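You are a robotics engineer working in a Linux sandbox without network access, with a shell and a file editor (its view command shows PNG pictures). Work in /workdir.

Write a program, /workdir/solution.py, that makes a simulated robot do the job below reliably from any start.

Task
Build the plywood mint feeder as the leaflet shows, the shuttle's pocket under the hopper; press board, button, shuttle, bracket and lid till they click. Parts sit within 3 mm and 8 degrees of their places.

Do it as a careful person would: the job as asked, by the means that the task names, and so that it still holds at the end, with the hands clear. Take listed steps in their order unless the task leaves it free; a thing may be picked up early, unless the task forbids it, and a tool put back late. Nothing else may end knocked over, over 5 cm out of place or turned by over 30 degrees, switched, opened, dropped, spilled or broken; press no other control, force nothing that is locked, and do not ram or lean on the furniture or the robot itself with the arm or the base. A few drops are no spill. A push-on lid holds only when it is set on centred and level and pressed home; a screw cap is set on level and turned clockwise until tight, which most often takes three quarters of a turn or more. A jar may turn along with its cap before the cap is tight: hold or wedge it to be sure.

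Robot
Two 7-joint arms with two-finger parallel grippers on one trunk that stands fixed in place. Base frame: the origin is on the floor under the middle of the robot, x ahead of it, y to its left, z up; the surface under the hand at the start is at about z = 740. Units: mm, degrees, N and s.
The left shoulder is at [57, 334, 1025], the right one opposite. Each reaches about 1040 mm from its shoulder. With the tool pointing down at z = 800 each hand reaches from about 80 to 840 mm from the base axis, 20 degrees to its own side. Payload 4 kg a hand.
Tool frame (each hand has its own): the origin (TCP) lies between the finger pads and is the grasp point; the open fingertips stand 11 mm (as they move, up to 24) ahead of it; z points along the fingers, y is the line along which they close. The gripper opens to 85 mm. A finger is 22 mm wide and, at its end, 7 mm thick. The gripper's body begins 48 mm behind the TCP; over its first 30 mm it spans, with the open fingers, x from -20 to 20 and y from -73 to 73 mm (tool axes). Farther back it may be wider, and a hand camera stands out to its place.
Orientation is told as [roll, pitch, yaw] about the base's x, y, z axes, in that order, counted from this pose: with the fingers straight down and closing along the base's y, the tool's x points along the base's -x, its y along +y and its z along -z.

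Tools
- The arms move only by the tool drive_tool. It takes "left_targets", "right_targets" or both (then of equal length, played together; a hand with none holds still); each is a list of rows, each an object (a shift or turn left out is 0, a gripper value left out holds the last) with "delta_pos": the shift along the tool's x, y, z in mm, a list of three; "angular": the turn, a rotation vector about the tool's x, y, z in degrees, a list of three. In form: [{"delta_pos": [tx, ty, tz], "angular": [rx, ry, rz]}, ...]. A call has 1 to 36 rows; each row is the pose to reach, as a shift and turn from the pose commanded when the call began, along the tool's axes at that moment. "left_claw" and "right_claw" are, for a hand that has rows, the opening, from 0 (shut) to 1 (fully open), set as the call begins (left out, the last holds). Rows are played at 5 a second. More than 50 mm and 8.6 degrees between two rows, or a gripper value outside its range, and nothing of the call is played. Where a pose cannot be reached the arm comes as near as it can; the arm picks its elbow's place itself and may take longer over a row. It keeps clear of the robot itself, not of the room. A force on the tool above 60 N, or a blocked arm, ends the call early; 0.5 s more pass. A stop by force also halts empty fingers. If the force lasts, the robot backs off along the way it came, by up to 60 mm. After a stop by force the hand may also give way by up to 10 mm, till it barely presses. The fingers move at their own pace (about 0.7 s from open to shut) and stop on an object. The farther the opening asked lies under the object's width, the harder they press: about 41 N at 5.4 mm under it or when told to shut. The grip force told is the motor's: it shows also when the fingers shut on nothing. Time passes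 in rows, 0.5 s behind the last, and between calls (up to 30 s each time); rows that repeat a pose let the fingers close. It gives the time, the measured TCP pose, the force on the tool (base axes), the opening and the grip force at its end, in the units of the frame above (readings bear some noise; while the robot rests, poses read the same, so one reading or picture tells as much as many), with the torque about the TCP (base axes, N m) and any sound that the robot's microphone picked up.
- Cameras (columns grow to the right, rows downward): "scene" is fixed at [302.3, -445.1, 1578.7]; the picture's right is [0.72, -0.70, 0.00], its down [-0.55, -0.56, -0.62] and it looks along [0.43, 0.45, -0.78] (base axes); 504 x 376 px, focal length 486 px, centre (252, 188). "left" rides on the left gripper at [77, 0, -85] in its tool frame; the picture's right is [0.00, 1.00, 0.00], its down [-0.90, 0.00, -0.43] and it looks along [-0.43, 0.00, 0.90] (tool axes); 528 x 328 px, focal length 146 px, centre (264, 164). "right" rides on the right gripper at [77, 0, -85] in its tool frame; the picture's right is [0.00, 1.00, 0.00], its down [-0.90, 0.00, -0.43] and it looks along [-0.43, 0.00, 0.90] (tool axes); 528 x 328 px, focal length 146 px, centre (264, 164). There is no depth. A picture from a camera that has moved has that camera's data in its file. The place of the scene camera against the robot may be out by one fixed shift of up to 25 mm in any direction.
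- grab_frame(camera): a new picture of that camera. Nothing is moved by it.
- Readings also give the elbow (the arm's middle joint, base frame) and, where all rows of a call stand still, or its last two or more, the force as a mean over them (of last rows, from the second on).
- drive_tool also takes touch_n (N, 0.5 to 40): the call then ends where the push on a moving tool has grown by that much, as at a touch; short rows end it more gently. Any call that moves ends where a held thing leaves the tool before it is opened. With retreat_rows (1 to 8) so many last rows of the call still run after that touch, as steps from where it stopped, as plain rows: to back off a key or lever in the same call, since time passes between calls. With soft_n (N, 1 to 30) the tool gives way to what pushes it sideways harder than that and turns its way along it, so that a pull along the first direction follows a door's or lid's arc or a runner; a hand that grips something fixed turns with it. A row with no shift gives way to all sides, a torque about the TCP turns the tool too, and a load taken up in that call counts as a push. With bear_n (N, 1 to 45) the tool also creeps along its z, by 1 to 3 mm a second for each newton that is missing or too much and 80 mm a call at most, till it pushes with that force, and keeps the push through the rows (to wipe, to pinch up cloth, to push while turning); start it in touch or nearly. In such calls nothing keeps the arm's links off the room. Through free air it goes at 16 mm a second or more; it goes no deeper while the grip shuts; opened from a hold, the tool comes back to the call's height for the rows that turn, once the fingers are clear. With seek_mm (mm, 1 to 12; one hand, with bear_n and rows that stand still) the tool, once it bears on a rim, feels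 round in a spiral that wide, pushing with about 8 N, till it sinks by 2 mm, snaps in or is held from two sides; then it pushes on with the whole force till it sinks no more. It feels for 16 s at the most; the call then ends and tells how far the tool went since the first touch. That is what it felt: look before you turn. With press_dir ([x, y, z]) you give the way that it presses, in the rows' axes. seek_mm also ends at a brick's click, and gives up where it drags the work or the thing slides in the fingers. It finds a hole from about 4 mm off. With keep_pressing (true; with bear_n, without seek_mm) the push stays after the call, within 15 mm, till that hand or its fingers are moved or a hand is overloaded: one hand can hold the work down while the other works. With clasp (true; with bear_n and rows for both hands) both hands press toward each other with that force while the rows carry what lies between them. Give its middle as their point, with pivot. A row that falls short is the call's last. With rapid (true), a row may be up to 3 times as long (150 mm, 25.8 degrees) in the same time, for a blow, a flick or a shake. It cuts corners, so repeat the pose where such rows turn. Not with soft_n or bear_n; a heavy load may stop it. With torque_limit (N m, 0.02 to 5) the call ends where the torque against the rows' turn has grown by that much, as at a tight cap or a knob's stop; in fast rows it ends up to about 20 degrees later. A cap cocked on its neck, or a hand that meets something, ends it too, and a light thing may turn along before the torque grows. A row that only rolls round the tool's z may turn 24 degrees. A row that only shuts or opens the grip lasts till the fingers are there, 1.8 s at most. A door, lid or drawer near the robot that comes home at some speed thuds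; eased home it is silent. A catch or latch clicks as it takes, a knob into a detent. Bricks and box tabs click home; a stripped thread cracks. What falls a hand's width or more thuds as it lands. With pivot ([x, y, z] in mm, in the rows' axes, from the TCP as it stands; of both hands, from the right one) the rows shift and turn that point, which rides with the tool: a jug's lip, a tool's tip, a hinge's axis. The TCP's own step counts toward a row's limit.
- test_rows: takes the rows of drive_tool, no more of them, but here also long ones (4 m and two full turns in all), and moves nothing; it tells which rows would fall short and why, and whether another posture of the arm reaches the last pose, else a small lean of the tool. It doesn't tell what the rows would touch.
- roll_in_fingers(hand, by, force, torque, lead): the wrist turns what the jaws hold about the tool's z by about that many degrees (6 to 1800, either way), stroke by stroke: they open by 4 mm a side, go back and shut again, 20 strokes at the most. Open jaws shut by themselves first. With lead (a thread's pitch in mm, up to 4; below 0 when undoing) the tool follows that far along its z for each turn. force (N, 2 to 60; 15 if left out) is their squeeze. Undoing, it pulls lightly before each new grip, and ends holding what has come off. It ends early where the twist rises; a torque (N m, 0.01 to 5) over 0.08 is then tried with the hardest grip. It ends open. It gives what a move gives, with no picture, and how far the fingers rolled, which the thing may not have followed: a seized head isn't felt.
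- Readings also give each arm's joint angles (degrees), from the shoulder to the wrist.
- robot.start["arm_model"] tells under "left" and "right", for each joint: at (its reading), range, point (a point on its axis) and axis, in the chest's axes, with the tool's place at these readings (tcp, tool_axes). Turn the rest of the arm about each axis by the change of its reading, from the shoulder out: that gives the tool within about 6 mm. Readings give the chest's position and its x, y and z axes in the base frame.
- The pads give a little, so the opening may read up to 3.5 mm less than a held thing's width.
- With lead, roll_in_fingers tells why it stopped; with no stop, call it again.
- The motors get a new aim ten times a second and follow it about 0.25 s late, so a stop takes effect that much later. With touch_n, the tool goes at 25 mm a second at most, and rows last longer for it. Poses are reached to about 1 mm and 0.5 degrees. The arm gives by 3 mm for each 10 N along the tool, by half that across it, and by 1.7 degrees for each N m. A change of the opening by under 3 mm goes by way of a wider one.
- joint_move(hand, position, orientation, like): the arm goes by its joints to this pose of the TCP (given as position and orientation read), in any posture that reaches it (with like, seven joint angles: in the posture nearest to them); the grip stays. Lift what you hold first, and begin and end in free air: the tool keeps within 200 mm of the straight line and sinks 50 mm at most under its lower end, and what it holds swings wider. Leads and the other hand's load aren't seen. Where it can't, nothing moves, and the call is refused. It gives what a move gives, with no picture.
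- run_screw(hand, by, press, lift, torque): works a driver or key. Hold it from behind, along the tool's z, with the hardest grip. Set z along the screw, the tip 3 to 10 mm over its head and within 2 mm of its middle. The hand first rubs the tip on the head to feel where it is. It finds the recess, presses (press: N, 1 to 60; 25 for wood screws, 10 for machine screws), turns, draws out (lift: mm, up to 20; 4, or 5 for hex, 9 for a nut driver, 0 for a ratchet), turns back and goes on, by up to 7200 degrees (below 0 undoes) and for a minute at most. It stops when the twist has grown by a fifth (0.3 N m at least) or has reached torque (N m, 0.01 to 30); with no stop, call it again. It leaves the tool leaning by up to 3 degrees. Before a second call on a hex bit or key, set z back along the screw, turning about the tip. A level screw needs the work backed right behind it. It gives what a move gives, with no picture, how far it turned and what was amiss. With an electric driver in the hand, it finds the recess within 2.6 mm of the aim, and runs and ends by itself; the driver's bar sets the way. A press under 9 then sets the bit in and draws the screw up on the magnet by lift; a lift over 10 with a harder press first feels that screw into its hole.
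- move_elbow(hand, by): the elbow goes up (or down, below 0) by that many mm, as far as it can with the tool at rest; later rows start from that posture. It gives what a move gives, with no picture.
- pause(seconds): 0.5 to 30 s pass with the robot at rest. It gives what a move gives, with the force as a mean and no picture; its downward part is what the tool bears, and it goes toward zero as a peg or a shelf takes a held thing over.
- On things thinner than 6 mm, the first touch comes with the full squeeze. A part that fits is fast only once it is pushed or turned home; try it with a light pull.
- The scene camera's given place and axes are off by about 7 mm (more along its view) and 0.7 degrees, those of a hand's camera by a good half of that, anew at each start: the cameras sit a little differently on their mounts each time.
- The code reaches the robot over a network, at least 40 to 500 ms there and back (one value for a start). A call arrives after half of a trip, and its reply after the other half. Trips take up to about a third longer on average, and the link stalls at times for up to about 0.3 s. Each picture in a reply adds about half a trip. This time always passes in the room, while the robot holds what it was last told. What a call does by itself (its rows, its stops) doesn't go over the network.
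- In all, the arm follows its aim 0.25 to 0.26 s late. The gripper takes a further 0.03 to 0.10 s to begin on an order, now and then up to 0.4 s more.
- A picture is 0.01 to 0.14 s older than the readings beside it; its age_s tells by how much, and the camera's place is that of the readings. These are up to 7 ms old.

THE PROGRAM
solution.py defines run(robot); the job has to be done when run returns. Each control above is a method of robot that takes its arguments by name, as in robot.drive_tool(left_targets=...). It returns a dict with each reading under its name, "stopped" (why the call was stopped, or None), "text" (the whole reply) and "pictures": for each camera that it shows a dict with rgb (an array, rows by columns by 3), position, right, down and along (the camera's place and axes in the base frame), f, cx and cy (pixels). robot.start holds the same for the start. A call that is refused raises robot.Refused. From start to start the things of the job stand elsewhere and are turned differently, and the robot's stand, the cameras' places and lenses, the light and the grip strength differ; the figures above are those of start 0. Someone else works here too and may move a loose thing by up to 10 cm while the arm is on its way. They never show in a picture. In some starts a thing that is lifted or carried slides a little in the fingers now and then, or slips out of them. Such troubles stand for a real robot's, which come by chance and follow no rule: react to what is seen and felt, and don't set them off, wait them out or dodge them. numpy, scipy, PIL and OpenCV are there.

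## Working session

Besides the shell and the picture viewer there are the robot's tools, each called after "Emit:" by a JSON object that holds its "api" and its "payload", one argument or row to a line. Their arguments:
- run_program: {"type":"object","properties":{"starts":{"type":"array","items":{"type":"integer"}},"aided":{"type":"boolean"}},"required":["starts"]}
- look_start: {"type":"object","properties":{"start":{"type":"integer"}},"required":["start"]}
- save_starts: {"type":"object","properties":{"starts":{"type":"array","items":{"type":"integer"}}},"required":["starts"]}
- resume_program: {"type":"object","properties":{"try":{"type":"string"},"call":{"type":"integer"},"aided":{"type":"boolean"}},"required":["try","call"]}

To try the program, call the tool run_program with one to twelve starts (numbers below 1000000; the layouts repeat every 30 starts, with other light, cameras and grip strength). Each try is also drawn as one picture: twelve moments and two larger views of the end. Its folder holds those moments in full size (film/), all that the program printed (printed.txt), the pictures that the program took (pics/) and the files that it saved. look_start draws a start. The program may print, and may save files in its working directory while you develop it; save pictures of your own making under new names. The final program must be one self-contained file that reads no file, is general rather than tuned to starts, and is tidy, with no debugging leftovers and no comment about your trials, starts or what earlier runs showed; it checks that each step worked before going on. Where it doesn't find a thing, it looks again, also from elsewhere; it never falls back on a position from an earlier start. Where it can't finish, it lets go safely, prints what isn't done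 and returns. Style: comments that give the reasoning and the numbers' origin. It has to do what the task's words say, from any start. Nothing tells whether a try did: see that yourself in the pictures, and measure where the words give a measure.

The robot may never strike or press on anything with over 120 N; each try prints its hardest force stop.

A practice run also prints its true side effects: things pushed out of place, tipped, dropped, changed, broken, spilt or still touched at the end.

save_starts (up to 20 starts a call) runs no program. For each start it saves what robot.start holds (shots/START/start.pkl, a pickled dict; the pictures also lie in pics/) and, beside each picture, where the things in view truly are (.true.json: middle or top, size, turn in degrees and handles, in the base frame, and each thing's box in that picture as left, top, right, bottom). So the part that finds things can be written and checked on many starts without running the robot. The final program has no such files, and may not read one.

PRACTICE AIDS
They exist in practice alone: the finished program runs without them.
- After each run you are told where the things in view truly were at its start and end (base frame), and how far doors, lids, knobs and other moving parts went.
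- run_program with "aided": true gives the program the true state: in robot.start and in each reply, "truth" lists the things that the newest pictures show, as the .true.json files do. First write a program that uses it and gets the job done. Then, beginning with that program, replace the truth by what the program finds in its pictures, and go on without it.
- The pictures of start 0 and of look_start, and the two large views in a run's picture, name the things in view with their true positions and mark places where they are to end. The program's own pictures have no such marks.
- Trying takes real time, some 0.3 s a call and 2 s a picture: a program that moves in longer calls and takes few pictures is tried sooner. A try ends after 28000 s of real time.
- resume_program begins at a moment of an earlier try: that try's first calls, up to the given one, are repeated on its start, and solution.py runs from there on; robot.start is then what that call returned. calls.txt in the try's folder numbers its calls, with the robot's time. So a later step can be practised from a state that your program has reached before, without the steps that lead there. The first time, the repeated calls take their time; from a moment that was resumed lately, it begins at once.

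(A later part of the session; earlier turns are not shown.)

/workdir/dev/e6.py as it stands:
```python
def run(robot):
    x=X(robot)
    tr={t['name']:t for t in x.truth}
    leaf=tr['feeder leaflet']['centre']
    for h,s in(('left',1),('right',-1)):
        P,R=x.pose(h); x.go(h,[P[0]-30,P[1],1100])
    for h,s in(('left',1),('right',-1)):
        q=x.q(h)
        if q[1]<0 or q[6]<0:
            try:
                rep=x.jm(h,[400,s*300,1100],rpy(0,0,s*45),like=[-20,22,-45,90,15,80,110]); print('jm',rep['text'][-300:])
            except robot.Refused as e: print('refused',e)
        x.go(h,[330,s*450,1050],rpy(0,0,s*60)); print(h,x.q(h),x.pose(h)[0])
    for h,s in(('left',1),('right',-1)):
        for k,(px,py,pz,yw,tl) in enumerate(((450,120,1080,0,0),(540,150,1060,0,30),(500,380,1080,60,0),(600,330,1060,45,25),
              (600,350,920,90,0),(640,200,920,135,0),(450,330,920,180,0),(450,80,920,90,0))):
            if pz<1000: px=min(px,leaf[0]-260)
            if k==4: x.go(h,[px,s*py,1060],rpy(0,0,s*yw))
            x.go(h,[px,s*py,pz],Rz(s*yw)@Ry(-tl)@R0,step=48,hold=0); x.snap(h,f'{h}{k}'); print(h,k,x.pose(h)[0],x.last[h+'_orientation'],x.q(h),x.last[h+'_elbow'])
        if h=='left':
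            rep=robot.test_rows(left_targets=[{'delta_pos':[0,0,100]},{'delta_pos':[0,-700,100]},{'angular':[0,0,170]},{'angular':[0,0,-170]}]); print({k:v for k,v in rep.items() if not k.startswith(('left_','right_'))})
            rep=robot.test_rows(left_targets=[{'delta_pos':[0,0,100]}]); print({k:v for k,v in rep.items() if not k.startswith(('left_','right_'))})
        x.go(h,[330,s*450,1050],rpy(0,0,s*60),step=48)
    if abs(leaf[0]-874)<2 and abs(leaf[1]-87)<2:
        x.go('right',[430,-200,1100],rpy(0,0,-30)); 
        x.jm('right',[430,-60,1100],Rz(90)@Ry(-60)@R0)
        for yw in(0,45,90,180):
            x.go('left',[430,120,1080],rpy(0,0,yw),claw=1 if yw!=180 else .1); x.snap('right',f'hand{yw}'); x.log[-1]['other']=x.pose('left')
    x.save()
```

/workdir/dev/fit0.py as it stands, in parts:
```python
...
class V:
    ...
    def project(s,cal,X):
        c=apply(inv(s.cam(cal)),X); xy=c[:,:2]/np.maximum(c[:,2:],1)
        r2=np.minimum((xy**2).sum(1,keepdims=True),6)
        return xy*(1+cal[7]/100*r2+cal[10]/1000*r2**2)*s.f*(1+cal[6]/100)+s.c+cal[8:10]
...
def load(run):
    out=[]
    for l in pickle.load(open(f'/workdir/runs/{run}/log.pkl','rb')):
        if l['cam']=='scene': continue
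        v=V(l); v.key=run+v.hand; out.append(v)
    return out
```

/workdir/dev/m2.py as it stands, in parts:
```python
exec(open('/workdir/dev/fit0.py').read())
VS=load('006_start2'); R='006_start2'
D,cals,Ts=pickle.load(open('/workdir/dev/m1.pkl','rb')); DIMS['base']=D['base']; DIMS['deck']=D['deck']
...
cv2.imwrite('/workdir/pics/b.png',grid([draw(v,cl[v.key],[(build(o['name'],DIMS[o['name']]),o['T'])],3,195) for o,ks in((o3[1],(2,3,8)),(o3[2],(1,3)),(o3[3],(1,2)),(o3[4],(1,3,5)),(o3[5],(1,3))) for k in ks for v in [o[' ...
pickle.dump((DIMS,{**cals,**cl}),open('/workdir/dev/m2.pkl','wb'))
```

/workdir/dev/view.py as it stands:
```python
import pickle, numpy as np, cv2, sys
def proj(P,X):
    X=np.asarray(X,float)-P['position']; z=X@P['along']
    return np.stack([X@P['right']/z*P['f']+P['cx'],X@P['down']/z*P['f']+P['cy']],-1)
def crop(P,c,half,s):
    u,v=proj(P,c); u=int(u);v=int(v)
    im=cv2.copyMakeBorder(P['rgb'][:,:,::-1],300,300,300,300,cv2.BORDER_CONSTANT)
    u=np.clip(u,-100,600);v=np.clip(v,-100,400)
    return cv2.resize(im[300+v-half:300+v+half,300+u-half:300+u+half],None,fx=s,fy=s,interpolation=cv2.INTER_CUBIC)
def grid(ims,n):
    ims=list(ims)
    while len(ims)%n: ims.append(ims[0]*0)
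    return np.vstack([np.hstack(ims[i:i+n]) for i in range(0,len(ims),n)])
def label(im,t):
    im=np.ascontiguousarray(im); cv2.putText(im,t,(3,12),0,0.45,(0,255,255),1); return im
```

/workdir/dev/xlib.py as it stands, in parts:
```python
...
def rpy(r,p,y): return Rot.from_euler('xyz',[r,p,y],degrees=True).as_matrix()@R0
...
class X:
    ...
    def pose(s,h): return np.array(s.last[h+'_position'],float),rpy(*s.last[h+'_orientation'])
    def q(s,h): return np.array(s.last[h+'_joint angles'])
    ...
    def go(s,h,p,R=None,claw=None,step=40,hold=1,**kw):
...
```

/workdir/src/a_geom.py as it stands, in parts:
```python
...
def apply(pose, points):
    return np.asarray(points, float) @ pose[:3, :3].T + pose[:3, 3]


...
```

```bash
cd /workdir; python3 - <<'E'
import json,numpy as np,cv2
for i in range(20):
    T={}
    for c in('scene','left','right'):
        for t in json.load(open(f'shots/{i}/pics/000_{c}.true.json'))['things']: T[t['name']]=t
    f=lambda n:(T[n]['centre'],T[n]['yaw'],T[n]['tilt']) if n in T else None
    print(i,'leaf',f('feeder leaflet'),'base',f('feeder base')[:2],'deck',f('feeder deck'),'br',f('hopper bracket')[2:])
import sys; sys.path.insert(0,'dev')
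from view import *
ims=[label(cv2.imread(f'shots/{i}/pics/000_{c}.png'),f'{i}{c}') for i in (0,5,13,9,16,3) for c in('left','right')]
cv2.imwrite('/tmp/a.png',grid(ims,3))
E
grep -v "^{" runs/008_start2/printed.txt | cut -c1-200; grep "^{" runs/008_start2/printed.txt | cut -c1-900
```

```text
0 leaf None base ([692.0, 16.0, 769.0], -82.0) deck ([745.0, -349.0, 747.0], -180.0, 0) br (8,)
1 leaf None base ([569.0, -86.0, 769.0], -84.0) deck ([605.0, -398.0, 758.0], 97.0, 23) br (8,)
2 leaf ([874.0, 87.0, 873.0], -82.0, 0) base ([625.0, 17.0, 769.0], -90.0) deck ([475.0, -288.0, 747.0], -160.0, 0) br (8,)
3 leaf None base ([694.0, -130.0, 769.0], 90.0) deck ([685.0, -406.0, 759.0], 96.0, 0) br (8,)
4 leaf None base ([643.0, 30.0, 769.0], -93.0) deck ([630.0, -205.0, 759.0], -90.0, 0) br (8,)
5 leaf None base ([405.0, -81.0, 769.0], -172.0) deck ([633.0, -84.0, 747.0], -1.0, 0) br (8,)
6 leaf None base ([643.0, -169.0, 769.0], -14.0) deck ([720.0, -468.0, 754.0], 105.0, 4) br (8,)
7 leaf None base ([578.0, 0.0, 769.0], -79.0) deck ([580.0, -255.0, 759.0], -90.0, 0) br (0,)
8 leaf None base ([657.0, -7.0, 769.0], 26.0) deck ([582.0, -280.0, 756.0], -91.0, 6) br (8,)
9 leaf None base ([589.0, -98.0, 769.0], -96.0) deck ([618.0, -395.0, 759.0], -89.0, 0) br (8,)
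10 leaf None base ([759.0, -35.0, 769.0], 89.0) deck ([684.0, -345.0, 759.0], 99.0, 0) br (8,)
11 leaf None base ([691.0, -45.0, 769.0], -166.0) deck ([626.0, -411.0, 754.0], -70.0, 5) br (8,)
12 leaf None base ([500.0, -164.0, 769.0], 43.0) deck ([591.0, -452.0, 759.0], 104.0, 0) br (8,)
13 leaf None base ([588.0, 163.0, 769.0], 91.0) deck ([613.0, -242.0, 756.0], 95.0, 14) br (8,)
14 leaf None base ([712.0, -133.0, 769.0], 13.0) deck ([479.0, -166.0, 747.0], 167.0, 0) br (8,)
15 leaf None base ([412.0, 80.0, 769.0], 30.0) deck ([659.0, -37.0, 747.0], -104.0, 0) br (8,)
16 leaf None base ([638.0, 63.0, 769.0], 161.0) deck ([677.0, -338.0, 751.0], -118.0, 7) br (8,)
17 leaf None base ([658.0, -59.0, 769.0], -90.0) deck ([744.0, -412.0, 747.0], -167.0, 0) br (8,)
18 leaf None base ([488.0, -91.0, 769.0], 67.0) deck ([788.0, -215.0, 747.0], -97.0, 0) br (0,)
19 leaf None base ([592.0, -61.0, 769.0], 89.0) deck ([578.0, -373.0, 757.0], -88.0, 6) br (8,)
left [-44.3  -0.3 -19.6 106.4  -0.1  73.7 144.5] [ 330.2  451.7 1048.7]
right [-29.5  -1.2  -4.5 107.2  -0.3  73.9 145.1] [ 327.  -450.8 1049. ]
left 0 [ 446.5  118.8 1081. ] [-0.2, 0.2, -0.2] [ -1.4  23.8 -46.5  77.5  16.8  85.8 136.4] [225.5, 339.4, 1411.6]
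left 1 [ 540.8  151.6 1061.2] [0.3, -30.0, -0.1] [ -4.1  14.6 -41.2  98.6  35.1  49.5 127.7] [163.7, 343.6, 1432.8]
left 2 [ 501.   378.9 1081.9] [-0.2, 0.2, 60.0] [-25.2  20.5 -27.6  77.3   9.1  84.5 118.2] [188.1, 399.3, 1420.3]
left 3 [ 599.6  332.  1057.9] [0.1, -25.1, 45.1] [ -5.9  23.5 -26.   82.6  35.2  67.5 106.3] [223.1, 353.0, 1411.6]
left 4 [601.5 350.7 923. ] [-0.1, -0.1, 90.1] [-13.3  38.9 -19.9  76.3  13.6  67.   82.1] [313.0, 396.9, 1351.3]
left 5 [611.3 201.2 919.9] [0.2, -0.1, 134.8] [ 8.4 41.2 -8.8 70.4  6.1 69.1 27.9] [333.1, 296.2, 1341.6]
left 6 [448.6 328.6 917.7] [0.2, 0.2, -179.8] [  1.4  19.4   2.  108.7  -1.1  51.7   1. ] [200.9, 332.8, 1422.3]
left 7 [451.2  79.8 919.2] [0.2, -0.2, 89.8] [ 17.6  30.4 -22.6  93.1  13.1  59.4  46. ] [265.2, 271.2, 1390.7]
right 0 [ 454.9 -124.7 1081.3] [0.1, 0.3, -0.3] [  6.9  21.3 -30.8  76.7  10.5  85.  142.9] [211.9, -318.1, 1417.8]
right 1 [ 540.1 -147.6 1059.4] [-0.2, -30.1, 0.3] [  7.6  12.6 -26.4  99.2  29.6  46.9 131.9] [149.6, -325.3, 1436.2]
right 2 [ 500.1 -378.7 1078.4] [0.1, 0.2, -60.1] [-15.   18.7 -12.2  78.3   3.7  83.4 122.9] [188.0, -367.9, 1423.8]
right 3 [ 599.3 -331.  1060.1] [0.0, -25.1, -45.0] [  2.9  21.7 -12.6  82.7  28.9  65.2 111.1] [215.9, -323.4, 1413.5]
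right 4 [ 597.7 -350.2  920.3] [0.2, 0.1, -89.8] [-7.2 37.3 -8.5 77.8  5.5 65.1 88.3] [309.6, -367.7, 1359.8]
right 5 [ 615.6 -197.6  920.5] [0.3, 0.0, -135.3] [15.4 41.   3.7 69.9 -2.3 69.1 33. ] [327.6, -262.7, 1339.7]
right 6 [ 451.1 -329.1  919. ] [-0.1, 0.2, -179.9] [ 11.4  19.7  15.  108.6  -6.5  52.3   6.9] [202.8, -305.1, 1420.4]
right 7 [449.8 -82.9 918. ] [-0.3, 0.0, -89.7] [25.8 28.5 -9.4 94.2  5.2 57.9 53.5] [243.2, -248.0, 1391.9]
{'stopped': None, 'text': 'left hand would fall short: row 2, 3, 4 (row 2: joint 4 at its end (1 is at the shoulder); short by 406.0 mm and 0.0 degrees; another posture of the arm reaches the last pose)', 'left hand would fall short': 'row 2, 3, 4 (row 2: joint 4 at its end (1 is at the shoulder); short by 406.0 mm and 0.0 degrees; another posture of the arm reaches the last pose)', 'truth': [{'name': 'feeder base', 'centre': [625.0, 17.0, 769.0], 'size': [190.0, 140.0, 59.0], 'yaw': -90.0, 'tilt': 0, 'foot_top_z': [740.0, 799.0]}, {'name': 'micro servo', 'centre': [476.0, 108.0, 757.0], 'size': [32.0, 12.0, 34.0], 'yaw': 141.0, 'tilt': 0, 'foot_top_z': [740.0, 774.0]}, {'name': 'catch cup', 'centre': [452.0, 331.0, 755.0], 'size': [45.0, 44.0, 30.0], 'yaw': -131.0, 'tilt': 0, 'foot_top_z': [740.0, 770.0]}, {'name': 'feeder wall', 'centre': [600.0, 345.0, 783.0], 'size': [6.0, 58.0, 78.0
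{'stopped': None, 'text': 'every row is in reach', 'every row is in reach': '', 'truth': [{'name': 'feeder base', 'centre': [625.0, 17.0, 769.0], 'size': [190.0, 140.0, 59.0], 'yaw': -90.0, 'tilt': 0, 'foot_top_z': [740.0, 799.0]}, {'name': 'micro servo', 'centre': [476.0, 108.0, 757.0], 'size': [32.0, 12.0, 34.0], 'yaw': 141.0, 'tilt': 0, 'foot_top_z': [740.0, 774.0]}, {'name': 'catch cup', 'centre': [452.0, 331.0, 755.0], 'size': [45.0, 44.0, 30.0], 'yaw': -131.0, 'tilt': 0, 'foot_top_z': [740.0, 770.0]}, {'name': 'feeder wall', 'centre': [600.0, 345.0, 783.0], 'size': [6.0, 58.0, 78.0], 'yaw': -90.0, 'tilt': 0, 'foot_top_z': [744.0, 822.0]}, {'name': 'feeder wall', 'centre': [600.0, 290.0, 783.0], 'size': [6.0, 58.0, 78.0], 'yaw': -90.0, 'tilt': 0, 'foot_top_z': [744.0, 822.0]}, {'name': 'feeder deck', 'centre': [475.0, -288.0, 747.0], 'size': [176.0, 58.0, 14.0], 'yaw': -160.0, 'tilt
```

View /tmp/a.png

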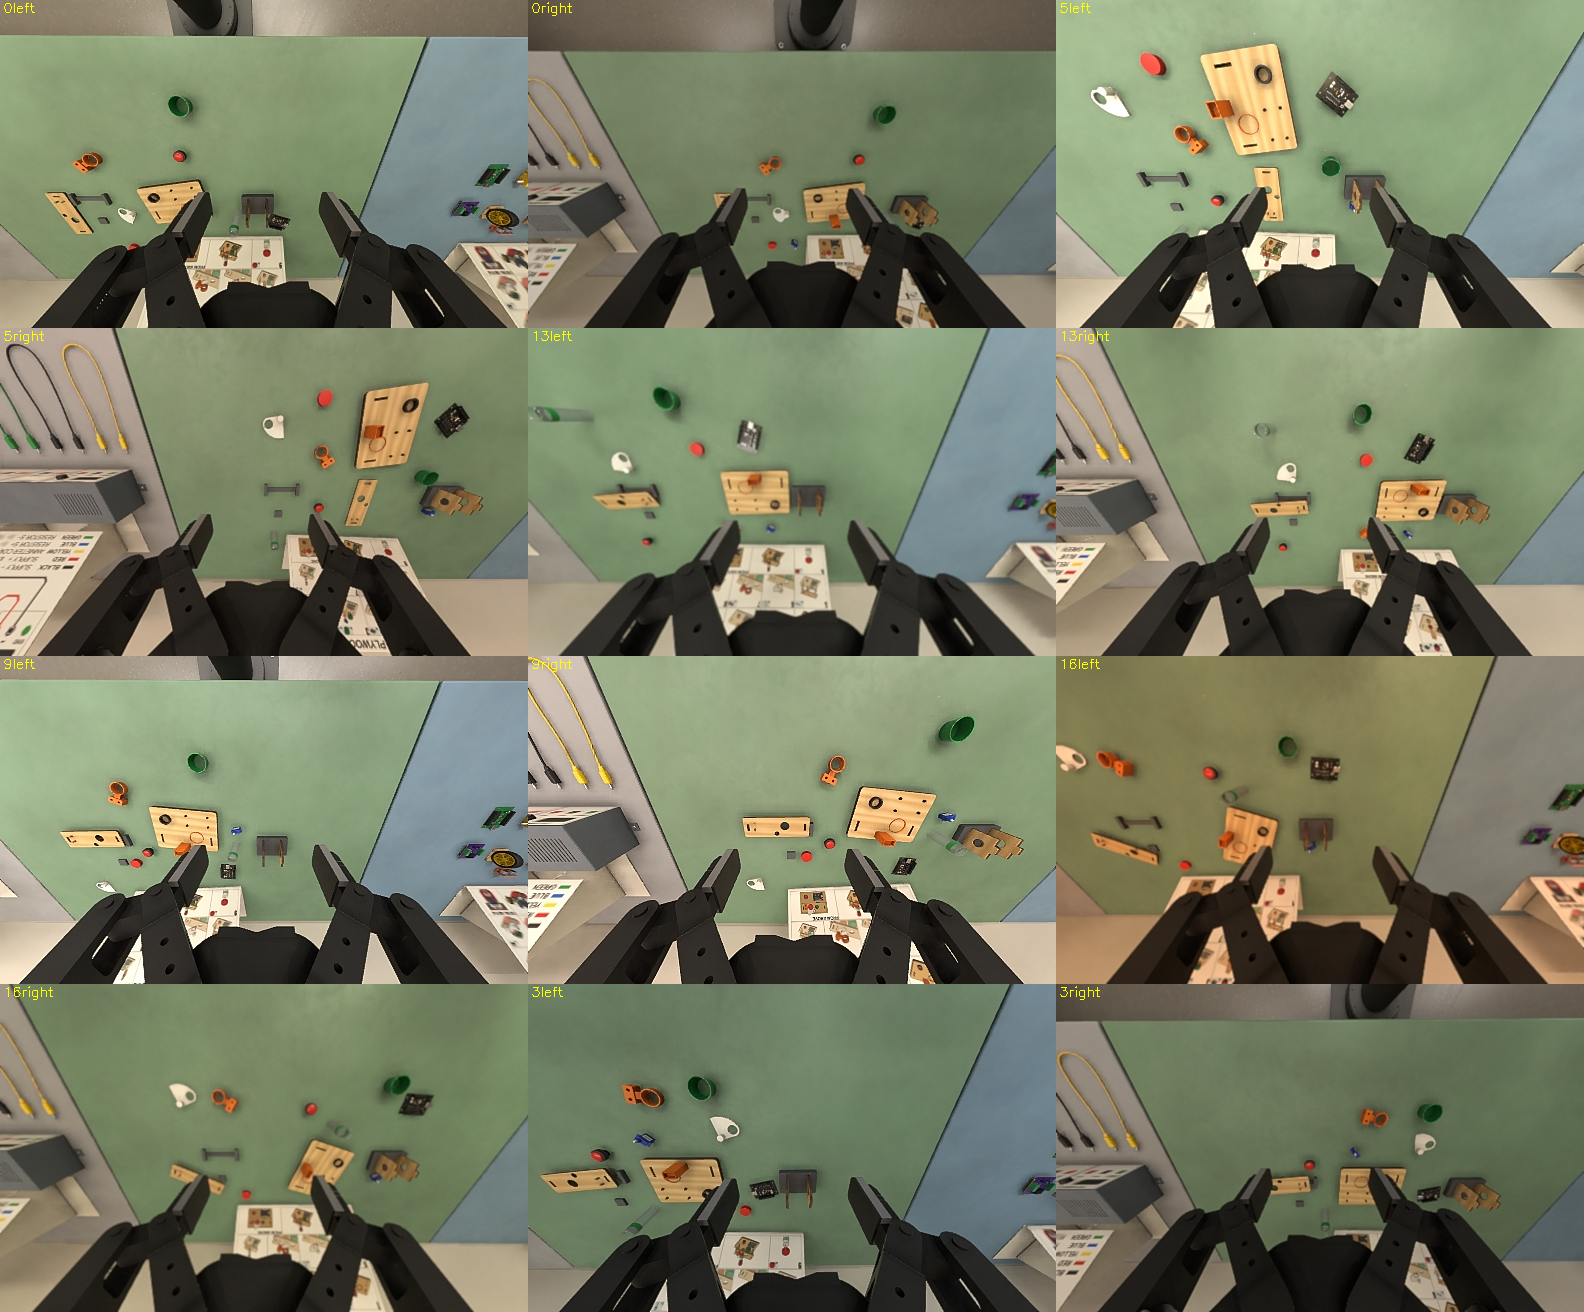

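```bash
cd /workdir; python3 - <<'E'
s=open('dev/e6.py').read()
s=s.replace("leaf=tr['feeder leaflet']['centre']","leaf=[870,0]")
i=s.index("        if h=='left':"); j=s.index("        x.go(h,[330,s*450,1050],rpy(0,0,s*60),step=48)")
s=s[:i]+s[j:]
s=s.replace("print(h,k,x.pose(h)[0],x.last[h+'_orientation'],x.q(h),x.last[h+'_elbow'])","").replace("print('jm',rep['text'][-300:])","print('jm',h,x.q(h))")
open('dev/e6.py','w').write(s)
import sys; sys.path.insert(0,'dev')
from view import *
L=pickle.load(open('runs/008_start2/log.pkl','rb'))
print([l['tag'] for l in L])
ims=[label(l['pic']['rgb'][:,:,::-1].copy(),l['tag']) for l in L if l['tag'].startswith(('hand','left'))]
cv2.imwrite('/tmp/a.png',grid(ims,3))
E
cat dev/xlib.py dev/e6.py > solution.py
```

```text
['left0', 'left1', 'left2', 'left3', 'left4', 'left5', 'left6', 'left7', 'right0', 'right1', 'right2', 'right3', 'right4', 'right5', 'right6', 'right7', 'hand0', 'hand45', 'hand90', 'hand180']
```

Emit:
{"api": "run_program", "payload": {
  "starts": [5,13,0,9,16,1,10,19],
  "aided": true
}}

```text
start 5: the program ran to its end; ended at 70 s after 41 calls; force stops 0; side effects: none; picture: runs/009_start5/film.png
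truly, at the start (base frame, mm): feeder base middle [405.0, -81.0, 769.0], turned -172.0 degrees; micro servo middle [657.0, 149.0, 757.0], turned 91.0 degrees; catch cup middle [533.0, 77.0, 755.0], turned 64.0 degrees; feeder wall middle [600.0, 195.0, 783.0], turned -90.0 degrees; feeder wall middle [600.0, 140.0, 783.0], turned -90.0 degrees; feeder deck middle [633.0, -84.0, 747.0], turned -1.0 degrees; hopper tube middle [759.0, -370.0, 782.0], turned 25.0 degrees; feeder controller board middle [383.0, 86.0, 745.0], turned -127.0 degrees; feed button middle [642.0, -224.0, 751.0], turned 133.0 degrees; mint shuttle middle [395.0, -377.0, 749.0], turned -20.0 degrees; hopper bracket middle [472.0, -238.0, 748.0], turned 38.0 degrees; hopper lid middle [332.0, -258.0, 746.0], turned -5.0 degrees
truly, at the end (base frame, mm): feeder base middle [405.0, -81.0, 769.0], turned -172.0 degrees; micro servo middle [657.0, 149.0, 757.0], turned 91.0 degrees; catch cup middle [533.0, 77.0, 755.0], turned 64.0 degrees; feeder wall middle [600.0, 195.0, 783.0], turned -90.0 degrees; feeder wall middle [600.0, 140.0, 783.0], turned -90.0 degrees; feeder deck middle [633.0, -84.0, 747.0], turned -1.0 degrees; hopper tube middle [759.0, -370.0, 782.0], turned 25.0 degrees; feeder controller board middle [383.0, 86.0, 745.0], turned -127.0 degrees; feed button middle [642.0, -224.0, 751.0], turned 133.0 degrees; mint shuttle middle [395.0, -377.0, 749.0], turned -20.0 degrees; hopper bracket middle [472.0, -238.0, 748.0], turned 38.0 degrees; hopper lid middle [332.0, -258.0, 746.0], turned -5.0 degrees
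left [-16.6  -1.1   7.8 107.    0.   74.2 144.6] [ 329.1  451.3 1049.7]
jm right [-34.6   7.  -44.5  91.2   4.8  83.9 124.7]
right [-52.3  -0.1 -27.8 106.   -0.1  74.1 144.8] [ 330.6 -449.7 1049.8]

start 13: the program ran to its end; ended at 60 s after 41 calls; force stops 0; side effects: none; picture: runs/009_start13/film.png
truly, at the start (base frame, mm): feeder base middle [588.0, 163.0, 769.0], turned 91.0 degrees; micro servo middle [720.0, 195.0, 757.0], turned 58.0 degrees; catch cup middle [346.0, -16.0, 755.0], turned 58.0 degrees; feeder wall middle [600.0, 345.0, 783.0], turned -90.0 degrees; feeder wall middle [600.0, 290.0, 783.0], turned -90.0 degrees; feeder deck middle [613.0, -242.0, 756.0], turned 95.0 degrees; hopper tube middle [379.0, -240.0, 782.0], turned 74.0 degrees; feeder controller board middle [429.0, 157.0, 745.0], turned -19.0 degrees; feed button middle [779.0, -252.0, 751.0], turned -115.0 degrees; mint shuttle middle [499.0, -207.0, 749.0], turned -123.0 degrees; hopper bracket middle [726.0, 59.0, 748.0], turned -129.0 degrees; hopper lid middle [458.0, 14.0, 746.0], turned 138.0 degrees
truly, at the end (base frame, mm): feeder base middle [588.0, 163.0, 769.0], turned 91.0 degrees; micro servo middle [720.0, 195.0, 757.0], turned 58.0 degrees; catch cup middle [346.0, -16.0, 755.0], turned 58.0 degrees; feeder wall middle [600.0, 345.0, 783.0], turned -90.0 degrees; feeder wall middle [600.0, 290.0, 783.0], turned -90.0 degrees; feeder deck middle [613.0, -242.0, 756.0], turned 95.0 degrees; hopper tube middle [379.0, -240.0, 782.0], turned 74.0 degrees; feeder controller board middle [429.0, 157.0, 745.0], turned -19.0 degrees; feed button middle [779.0, -252.0, 751.0], turned -115.0 degrees; mint shuttle middle [499.0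, -207.0, 749.0], turned -123.0 degrees; hopper bracket middle [726.0, 59.0, 748.0], turned -129.0 degrees; hopper lid middle [458.0, 14.0, 746.0], turned 138.0 degrees; yellow banana plug middle [442.0, -645.0, 746.0], turned -90.0 degrees
jm left [-35.6   7.  -45.9  91.4   5.4  83.8 124.3]
left [-53.7   0.2 -29.2 106.1  -0.3  74.  144.4] [ 331.1  449.3 1048.2]
right [-32.8  -0.8  -8.2 106.6  -0.1  74.2 144.7] [ 329.  -450.9 1050.3]

start 0: the program ran to its end; ended at 59 s after 40 calls; force stops 0; side effects: none; picture: runs/009_start0/film.png
truly, at the start (base frame, mm): feeder base middle [692.0, 16.0, 769.0], turned -82.0 degrees; micro servo middle [888.0, -114.0, 757.0], turned -129.0 degrees; catch cup middle [410.0, 101.0, 755.0], turned 102.0 degrees; feeder wall middle [700.0, 295.0, 783.0], turned -90.0 degrees; feeder wall middle [700.0, 240.0, 783.0], turned -90.0 degrees; feeder deck middle [745.0, -349.0, 747.0], turned -180.0 degrees; hopper tube middle [744.0, 198.0, 782.0], turned 66.0 degrees; feeder controller board middle [783.0, 336.0, 745.0], turned -111.0 degrees; feed button middle [533.0, 66.0, 751.0], turned -129.0 degrees; mint shuttle middle [747.0, -162.0, 749.0], turned -60.0 degrees; hopper bracket middle [551.0, -184.0, 748.0], turned -60.0 degrees; hopper lid middle [909.0, -202.0, 746.0], turned 130.0 degrees
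truly, at the end (base frame, mm): feeder base middle [692.0, 16.0, 769.0], turned -82.0 degrees; micro servo middle [888.0, -114.0, 757.0], turned -129.0 degrees; catch cup middle [410.0, 101.0, 755.0], turned 102.0 degrees; feeder wall middle [700.0, 295.0, 783.0], turned -90.0 degrees; feeder wall middle [700.0, 240.0, 783.0], turned -90.0 degrees; feeder deck middle [745.0, -349.0, 747.0], turned -180.0 degrees; hopper tube middle [744.0, 198.0, 782.0], turned 66.0 degrees; feeder controller board middle [783.0, 336.0, 745.0], turned -111.0 degrees; feed button middle [533.0, 66.0, 751.0], turned -129.0 degrees; mint shuttle middle [747.0, -162.0, 749.0], turned -60.0 degrees; hopper bracket middle [551.0, -184.0, 748.0], turned -60.0 degrees; hopper lid middle [909.0, -202.0, 746.0], turned 130.0 degrees; yellow banana plug middle [542.0, -695.0, 746.0], turned -90.0 degrees
left [-91.1   0.8 -66.5 105.5   0.7  74.2 144.3] [ 329.4  448.3 1050.8]
right [-31.2  -1.   -6.8 107.1  -0.2  73.7 144.5] [ 329.1 -449.6 1048.9]

start 9: the program ran to its end; ended at 67 s after 41 calls; force stops 0; side effects: none; picture: runs/009_start9/film.png
truly, at the start (base frame, mm): feeder base middle [589.0, -98.0, 769.0], turned -96.0 degrees; micro servo middle [589.0, 57.0, 757.0], turned 100.0 degrees; catch cup middle [392.0, -20.0, 755.0], turned -151.0 degrees; feeder wall middle [650.0, 195.0, 783.0], turned -90.0 degrees; feeder wall middle [650.0, 140.0, 783.0], turned -90.0 degrees; feeder deck middle [618.0, -395.0, 759.0], turned -89.0 degrees; hopper tube middle [647.0, 50.0, 782.0], turned -87.0 degrees; feeder controller board middle [770.0, 10.0, 745.0], turned -6.0 degrees; feed button middle [673.0, -245.0, 751.0], turned 178.0 degrees; mint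 shuttle middle [845.0, -474.0, 749.0], turned -17.0 degrees; hopper bracket middle [472.0, -258.0, 748.0], turned -24.0 degrees; hopper lid middle [726.0, -308.0, 746.0], turned -30.0 degrees
truly, at the end (base frame, mm): feeder base middle [589.0, -98.0, 769.0], turned -96.0 degrees; micro servo middle [589.0, 57.0, 757.0], turned 100.0 degrees; catch cup middle [392.0, -20.0, 755.0], turned -151.0 degrees; feeder wall middle [650.0, 195.0, 783.0], turned -90.0 degrees; feeder wall middle [650.0, 140.0, 783.0], turned -90.0 degrees; feeder deck middle [618.0, -395.0, 759.0], turned -89.0 degrees; hopper tube middle [647.0, 50.0, 782.0], turned -87.0 degrees; feeder controller board middle [770.0, 10.0, 745.0], turned -6.0 degrees; feed button middle [673.0, -245.0, 751.0], turned 178.0 degrees; mint shuttle middle [845.0, -474.0, 749.0], turned -17.0 degrees; hopper bracket middle [472.0, -258.0, 748.0], turned -24.0 degrees; hopper lid middle [726.0, -308.0, 746.0], turned -30.0 degrees
left [-39.9  -0.5 -15.2 106.3  -0.3  74.2 144.6] [ 330.2  450.4 1050.4]
jm right [-34.5   6.8 -44.5  91.5   4.9  83.6 124.4]
right [-52.3   0.1 -27.9 105.7  -0.1  74.6 144.5] [ 330.7 -449.6 1050.5]

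start 16: the program ran to its end; ended at 59 s after 40 calls; force stops 0; side effects: none; picture: runs/009_start16/film.png
truly, at the start (base frame, mm): feeder base middle [638.0, 63.0, 769.0], turned 161.0 degrees; micro servo middle [659.0, 252.0, 757.0], turned 119.0 degrees; catch cup middle [380.0, 207.0, 755.0], turned 96.0 degrees; feeder wall middle [600.0, 295.0, 783.0], turned -90.0 degrees; feeder wall middle [600.0, 240.0, 783.0], turned -90.0 degrees; feeder deck middle [677.0, -338.0, 751.0], turned -118.0 degrees; hopper tube middle [483.0, 74.0, 782.0], turned -94.0 degrees; feeder controller board middle [429.0, 291.0, 745.0], turned -94.0 degrees; feed button middle [439.0, 9.0, 751.0], turned 11.0 degrees; mint shuttle middle [407.0, -325.0, 749.0], turned 172.0 degrees; hopper bracket middle [417.0, -218.0, 748.0], turned 57.0 degrees; hopper lid middle [742.0, -178.0, 746.0], turned 112.0 degrees
truly, at the end (base frame, mm): feeder base middle [638.0, 63.0, 769.0], turned 161.0 degrees; micro servo middle [659.0, 252.0, 757.0], turned 119.0 degrees; catch cup middle [380.0, 207.0, 755.0], turned 96.0 degrees; feeder wall middle [600.0, 295.0, 783.0], turned -90.0 degrees; feeder deck middle [677.0, -338.0, 751.0], turned -118.0 degrees; hopper tube middle [483.0, 74.0, 782.0], turned -94.0 degrees; feeder controller board middle [429.0, 291.0, 745.0], turned -94.0 degrees; feed button middle [439.0, 9.0, 751.0], turned 11.0 degrees; mint shuttle middle [407.0, -325.0, 749.0], turned 172.0 degrees; hopper bracket middle [417.0, -218.0, 748.0], turned 57.0 degrees; hopper lid middle [742.0, -178.0, 746.0], turned 112.0 degrees; yellow banana plug middle [442.0, -695.0, 746.0], turned -90.0 degrees
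left [-82.7   0.5 -58.1 105.5   0.4  74.3 144.3] [ 329.4  448.5 1050.8]
right [-35.3  -0.7 -10.8 106.4  -0.4  74.3 144.5] [ 330.5 -449.4 1050.9]

start 1: the program ran to its end; ended at 56 s after 40 calls; force stops 0; side effects: none; picture: runs/009_start1/film.png
truly, at the start (base frame, mm): feeder base middle [569.0, -86.0, 769.0], turned -84.0 degrees; micro servo middle [726.0, -34.0, 757.0], turned 125.0 degrees; catch cup middle [397.0, -78.0, 755.0], turned 73.0 degrees; feeder wall middle [600.0, 195.0, 783.0], turned -90.0 degrees; feeder wall middle [600.0, 140.0, 783.0], turned -90.0 degrees; feeder deck middle [605.0, -398.0, 758.0], turned 97.0 degrees; hopper tube middle [747.0, 37.0, 782.0], turned 40.0 degrees; feeder controller board middle [613.0, 74.0, 745.0], turned -28.0 degrees; feed button middle [744.0, -96.0, 751.0], turned -95.0 degrees; mint shuttle middle [737.0, -174.0, 749.0], turned 37.0 degrees; hopper bracket middle [563.0, -258.0, 748.0], turned 175.0 degrees; hopper lid middle [442.0, -298.0, 746.0], turned 83.0 degrees
truly, at the end (base frame, mm): feeder base middle [569.0, -86.0, 769.0], turned -84.0 degrees; micro servo middle [726.0, -34.0, 757.0], turned 125.0 degrees; catch cup middle [397.0, -78.0, 755.0], turned 73.0 degrees; feeder wall middle [600.0, 195.0, 783.0], turned -90.0 degrees; feeder wall middle [600.0, 140.0, 783.0], turned -90.0 degrees; feeder deck middle [605.0, -398.0, 758.0], turned 97.0 degrees; hopper tube middle [747.0, 37.0, 782.0], turned 40.0 degrees; feeder controller board middle [613.0, 74.0, 745.0], turned -28.0 degrees; feed button middle [744.0, -96.0, 751.0], turned -95.0 degrees; mint shuttle middle [737.0, -174.0, 749.0], turned 37.0 degrees; hopper bracket middle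 [563.0, -258.0, 748.0], turned 175.0 degrees; hopper lid middle [442.0, -298.0, 746.0], turned 83.0 degrees
left [-27.2  -1.2  -2.9 106.5  -0.2  74.9 144.6] [ 328.2  448.3 1053.3]
right [-75.7   0.3 -51.2 105.9   0.4  73.9 144.4] [ 329.1 -448.6 1048.5]

start 10: the program ran to its end; ended at 62 s after 40 calls; force stops 0; side effects: none; picture: runs/009_start10/film.png
truly, at the start (base frame, mm): feeder base middle [759.0, -35.0, 769.0], turned 89.0 degrees; micro servo middle [623.0, 95.0, 757.0], turned 173.0 degrees; catch cup middle [747.0, 310.0, 755.0], turned 137.0 degrees; feeder wall middle [700.0, 245.0, 783.0], turned -90.0 degrees; feeder wall middle [700.0, 190.0, 783.0], turned -90.0 degrees; feeder deck middle [684.0, -345.0, 759.0], turned 99.0 degrees; hopper tube middle [526.0, -210.0, 782.0], turned -81.0 degrees; feeder controller board middle [603.0, -131.0, 745.0], turned -130.0 degrees; feed button middle [511.0, -149.0, 751.0], turned 112.0 degrees; mint shuttle middle [593.0, -305.0, 749.0], turned 6.0 degrees; hopper bracket middle [731.0, -185.0, 748.0], turned -77.0 degrees; hopper lid middle [655.0, 148.0, 746.0], turned -10.0 degrees
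truly, at the end (base frame, mm): feeder base middle [759.0, -35.0, 769.0], turned 89.0 degrees; micro servo middle [623.0, 95.0, 757.0], turned 173.0 degrees; catch cup middle [747.0, 310.0, 755.0], turned 137.0 degrees; feeder wall middle [700.0, 245.0, 783.0], turned -90.0 degrees; feeder wall middle [700.0, 190.0, 783.0], turned -90.0 degrees; feeder deck middle [684.0, -345.0, 759.0], turned 99.0 degrees; hopper tube middle [526.0, -210.0, 782.0], turned -81.0 degrees; feeder controller board middle [603.0, -131.0, 745.0], turned -130.0 degrees; feed button middle [511.0, -149.0, 751.0], turned 112.0 degrees; mint shuttle middle [593.0, -305.0, 749.0], turned 6.0 degrees; hopper bracket middle [731.0, -185.0, 748.0], turned -77.0 degrees; hopper lid middle [655.0, 148.0, 746.0], turned -10.0 degrees
left [-52.5  -0.2 -27.3 105.9  -0.4  74.4 145.3] [ 329.4  451.8 1050.9]
right [-99.6  22.4 -98.7 105.9  22.5  78.5 115.5] [ 329.4 -449.7 1047.1]

start 19: the program ran to its end; ended at 52 s after 40 calls; force stops 0; side effects: none; picture: runs/009_start19/film.png
truly, at the start (base frame, mm): feeder base middle [592.0, -61.0, 769.0], turned 89.0 degrees; micro servo middle [718.0, -50.0, 757.0], turned 172.0 degrees; catch cup middle [377.0, -87.0, 755.0], turned -150.0 degrees; feeder wall middle [600.0, 245.0, 783.0], turned -90.0 degrees; feeder wall middle [600.0, 190.0, 783.0], turned -90.0 degrees; feeder deck middle [578.0, -373.0, 757.0], turned -88.0 degrees; hopper tube middle [800.0, -357.0, 782.0], turned 97.0 degrees; feeder controller board middle [706.0, 105.0, 745.0], turned 138.0 degrees; feed button middle [384.0, -285.0, 751.0], turned -173.0 degrees; mint shuttle middle [478.0, -241.0, 749.0], turned -42.0 degrees; hopper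 bracket middle [728.0, -316.0, 748.0], turned 104.0 degrees; hopper lid middle [590.0, 80.0, 746.0], turned 131.0 degrees
truly, at the end (base frame, mm): feeder base middle [592.0, -61.0, 769.0], turned 89.0 degrees; micro servo middle [718.0, -50.0, 757.0], turned 172.0 degrees; catch cup middle [377.0, -87.0, 755.0], turned -150.0 degrees; feeder wall middle [600.0, 190.0, 783.0], turned -90.0 degrees; feeder deck middle [578.0, -373.0, 757.0], turned -88.0 degrees; hopper tube middle [800.0, -357.0, 782.0], turned 97.0 degrees; feeder controller board middle [706.0, 105.0, 745.0], turned 138.0 degrees; feed button middle [384.0, -285.0, 751.0], turned -173.0 degrees; mint shuttle middle [478.0, -241.0, 749.0], turned -42.0 degrees; hopper bracket middle [728.0, -316.0, 748.0], turned 104.0 degrees; hopper lid middle [590.0, 80.0, 746.0], turned 131.0 degrees; yellow banana plug middle [442.0, -745.0, 746.0], turned -90.0 degrees
left [-52.8  -0.1 -27.9 105.8  -0.3  74.2 145. ] [ 330.9  451.2 1050.9]
right [-99.7  22.5 -98.8 105.2  22.6  79.2 115.6] [ 329.6 -451.7 1050.5]
```

View /tmp/a.png

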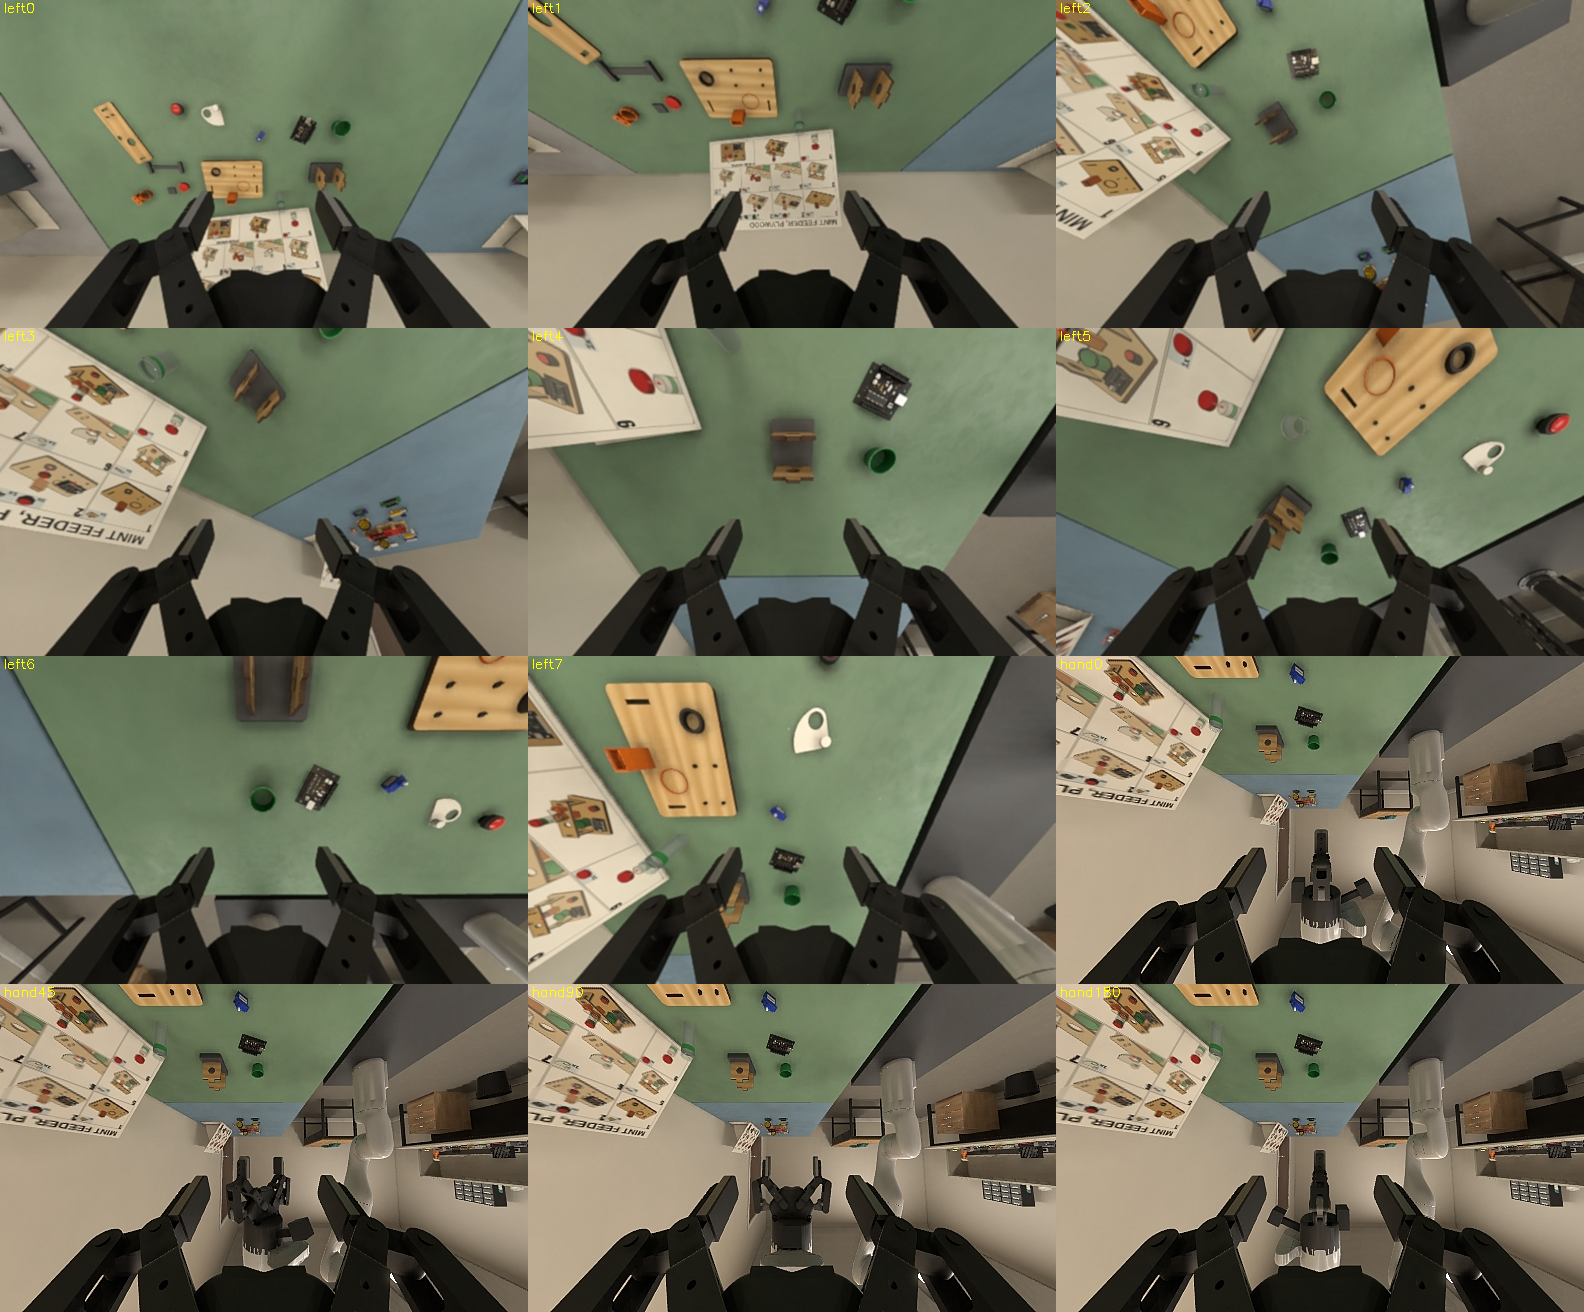

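```bash
cd /workdir; cat > /tmp/h.py <<'E'
exec(open('/workdir/dev/fit0.py').read())
VS=load('008_start2'); cal=np.zeros(11); cal[:6]=[0.118,-0.08,6.292,0.122,-0.007,0.134]
ims=[]
for tag,ax in(('hand0',0),('hand90',1),('hand180',0)):
    v=[v for v in VS if v.tag==tag][0]; p,R=v.l['other']; T=np.eye(4);T[:3,:3]=R;T[:3,3]=p
    a=np.arange(-120,120,.5); z=np.arange(-200,40,.5); A,Z=np.meshgrid(a,z); P=np.zeros(A.shape+(3,)); P[...,ax]=A; P[...,2]=Z
    uv=v.project(cal,apply(T,P.reshape(-1,3))).reshape(A.shape+(2,)).astype('f4')
    im=cv2.remap(v.rgb,uv[...,0],uv[...,1],cv2.INTER_CUBIC); im=(255*(np.clip(im,0,255)/255)**.6).astype('u1')[:,:,::-1].copy()
    for k in range(-120,120,20):
        cv2.line(im,((k+120)*2,0),((k+120)*2,479),(0,255,255) if k==0 else (90,160,90),1); cv2.putText(im,str(k),((k+120)*2,470),0,.3,(0,0,255))
    for k in range(-200,40,20):
        cv2.line(im,(0,(k+200)*2),(479,(k+200)*2),(0,255,255) if k==0 else (90,160,90),1); cv2.putText(im,str(k),(0,(k+200)*2),0,.3,(0,0,255))
    ims.append(im)
cv2.imwrite('/tmp/a.png',np.hstack(ims))
# ortho maps of start 2 for rack, stand, pad
E
python3 /tmp/h.py
cat > /tmp/o.py <<'E'
exec(open('/workdir/dev/fit0.py').read())
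VS=load('006_start2'); D,cals=pickle.load(open('/workdir/dev/m2.pkl','rb'))
def ortho(v,c,z,half=80,s=2.5):
    a=np.arange(-half,half,1/s); X,Y=np.meshgrid(a,a); P=np.c_[(c[0]-Y).ravel(),(c[1]-X).ravel(),np.full(X.size,z)]
    uv=v.project(cals[v.key],P).reshape(X.shape+(2,)).astype('f4')
    im=cv2.remap(v.rgb,uv[...,0],uv[...,1],cv2.INTER_CUBIC); im=(255*(np.clip(im,0,255)/255)**.7).astype('u1')[:,:,::-1].copy()
    for k in range(-half,half,20):
        q=int((k+half)*s); cv2.line(im,(q,0),(q,999),(90,200,200),1); cv2.line(im,(0,q),(999,q),(90,200,200),1); cv2.putText(im,str(c[1]-k),(q,395),0,.3,(0,0,255)); cv2.putText(im,str(c[0]-k),(0,q),0,.3,(0,0,255))
    cv2.putText(im,v.tag+str(v.nom[:3,3].round()),(30,12),0,.4,(255,0,0))
    return im
def best(c,n):
    def sc(v):
        uv=v.project(cals[v.key],np.array([[*c,750]]))[0]
        ok=40<uv[0]<490 and 40<uv[1]<190
        return np.linalg.norm(v.nom[:3,3]-[*c,750])+(0 if ok else 1e4)
    return sorted(VS,key=sc)[:n]
ims=[]
for c,z in(((600,320),755),((580,-200),752),((680,-200),746)):
    ims+=[ortho(v,c,z) for v in best(c,8)[::2]]
cv2.imwrite('/tmp/b.png',grid(ims,4))
E
python3 /tmp/o.py
```

```text
(no output)
```

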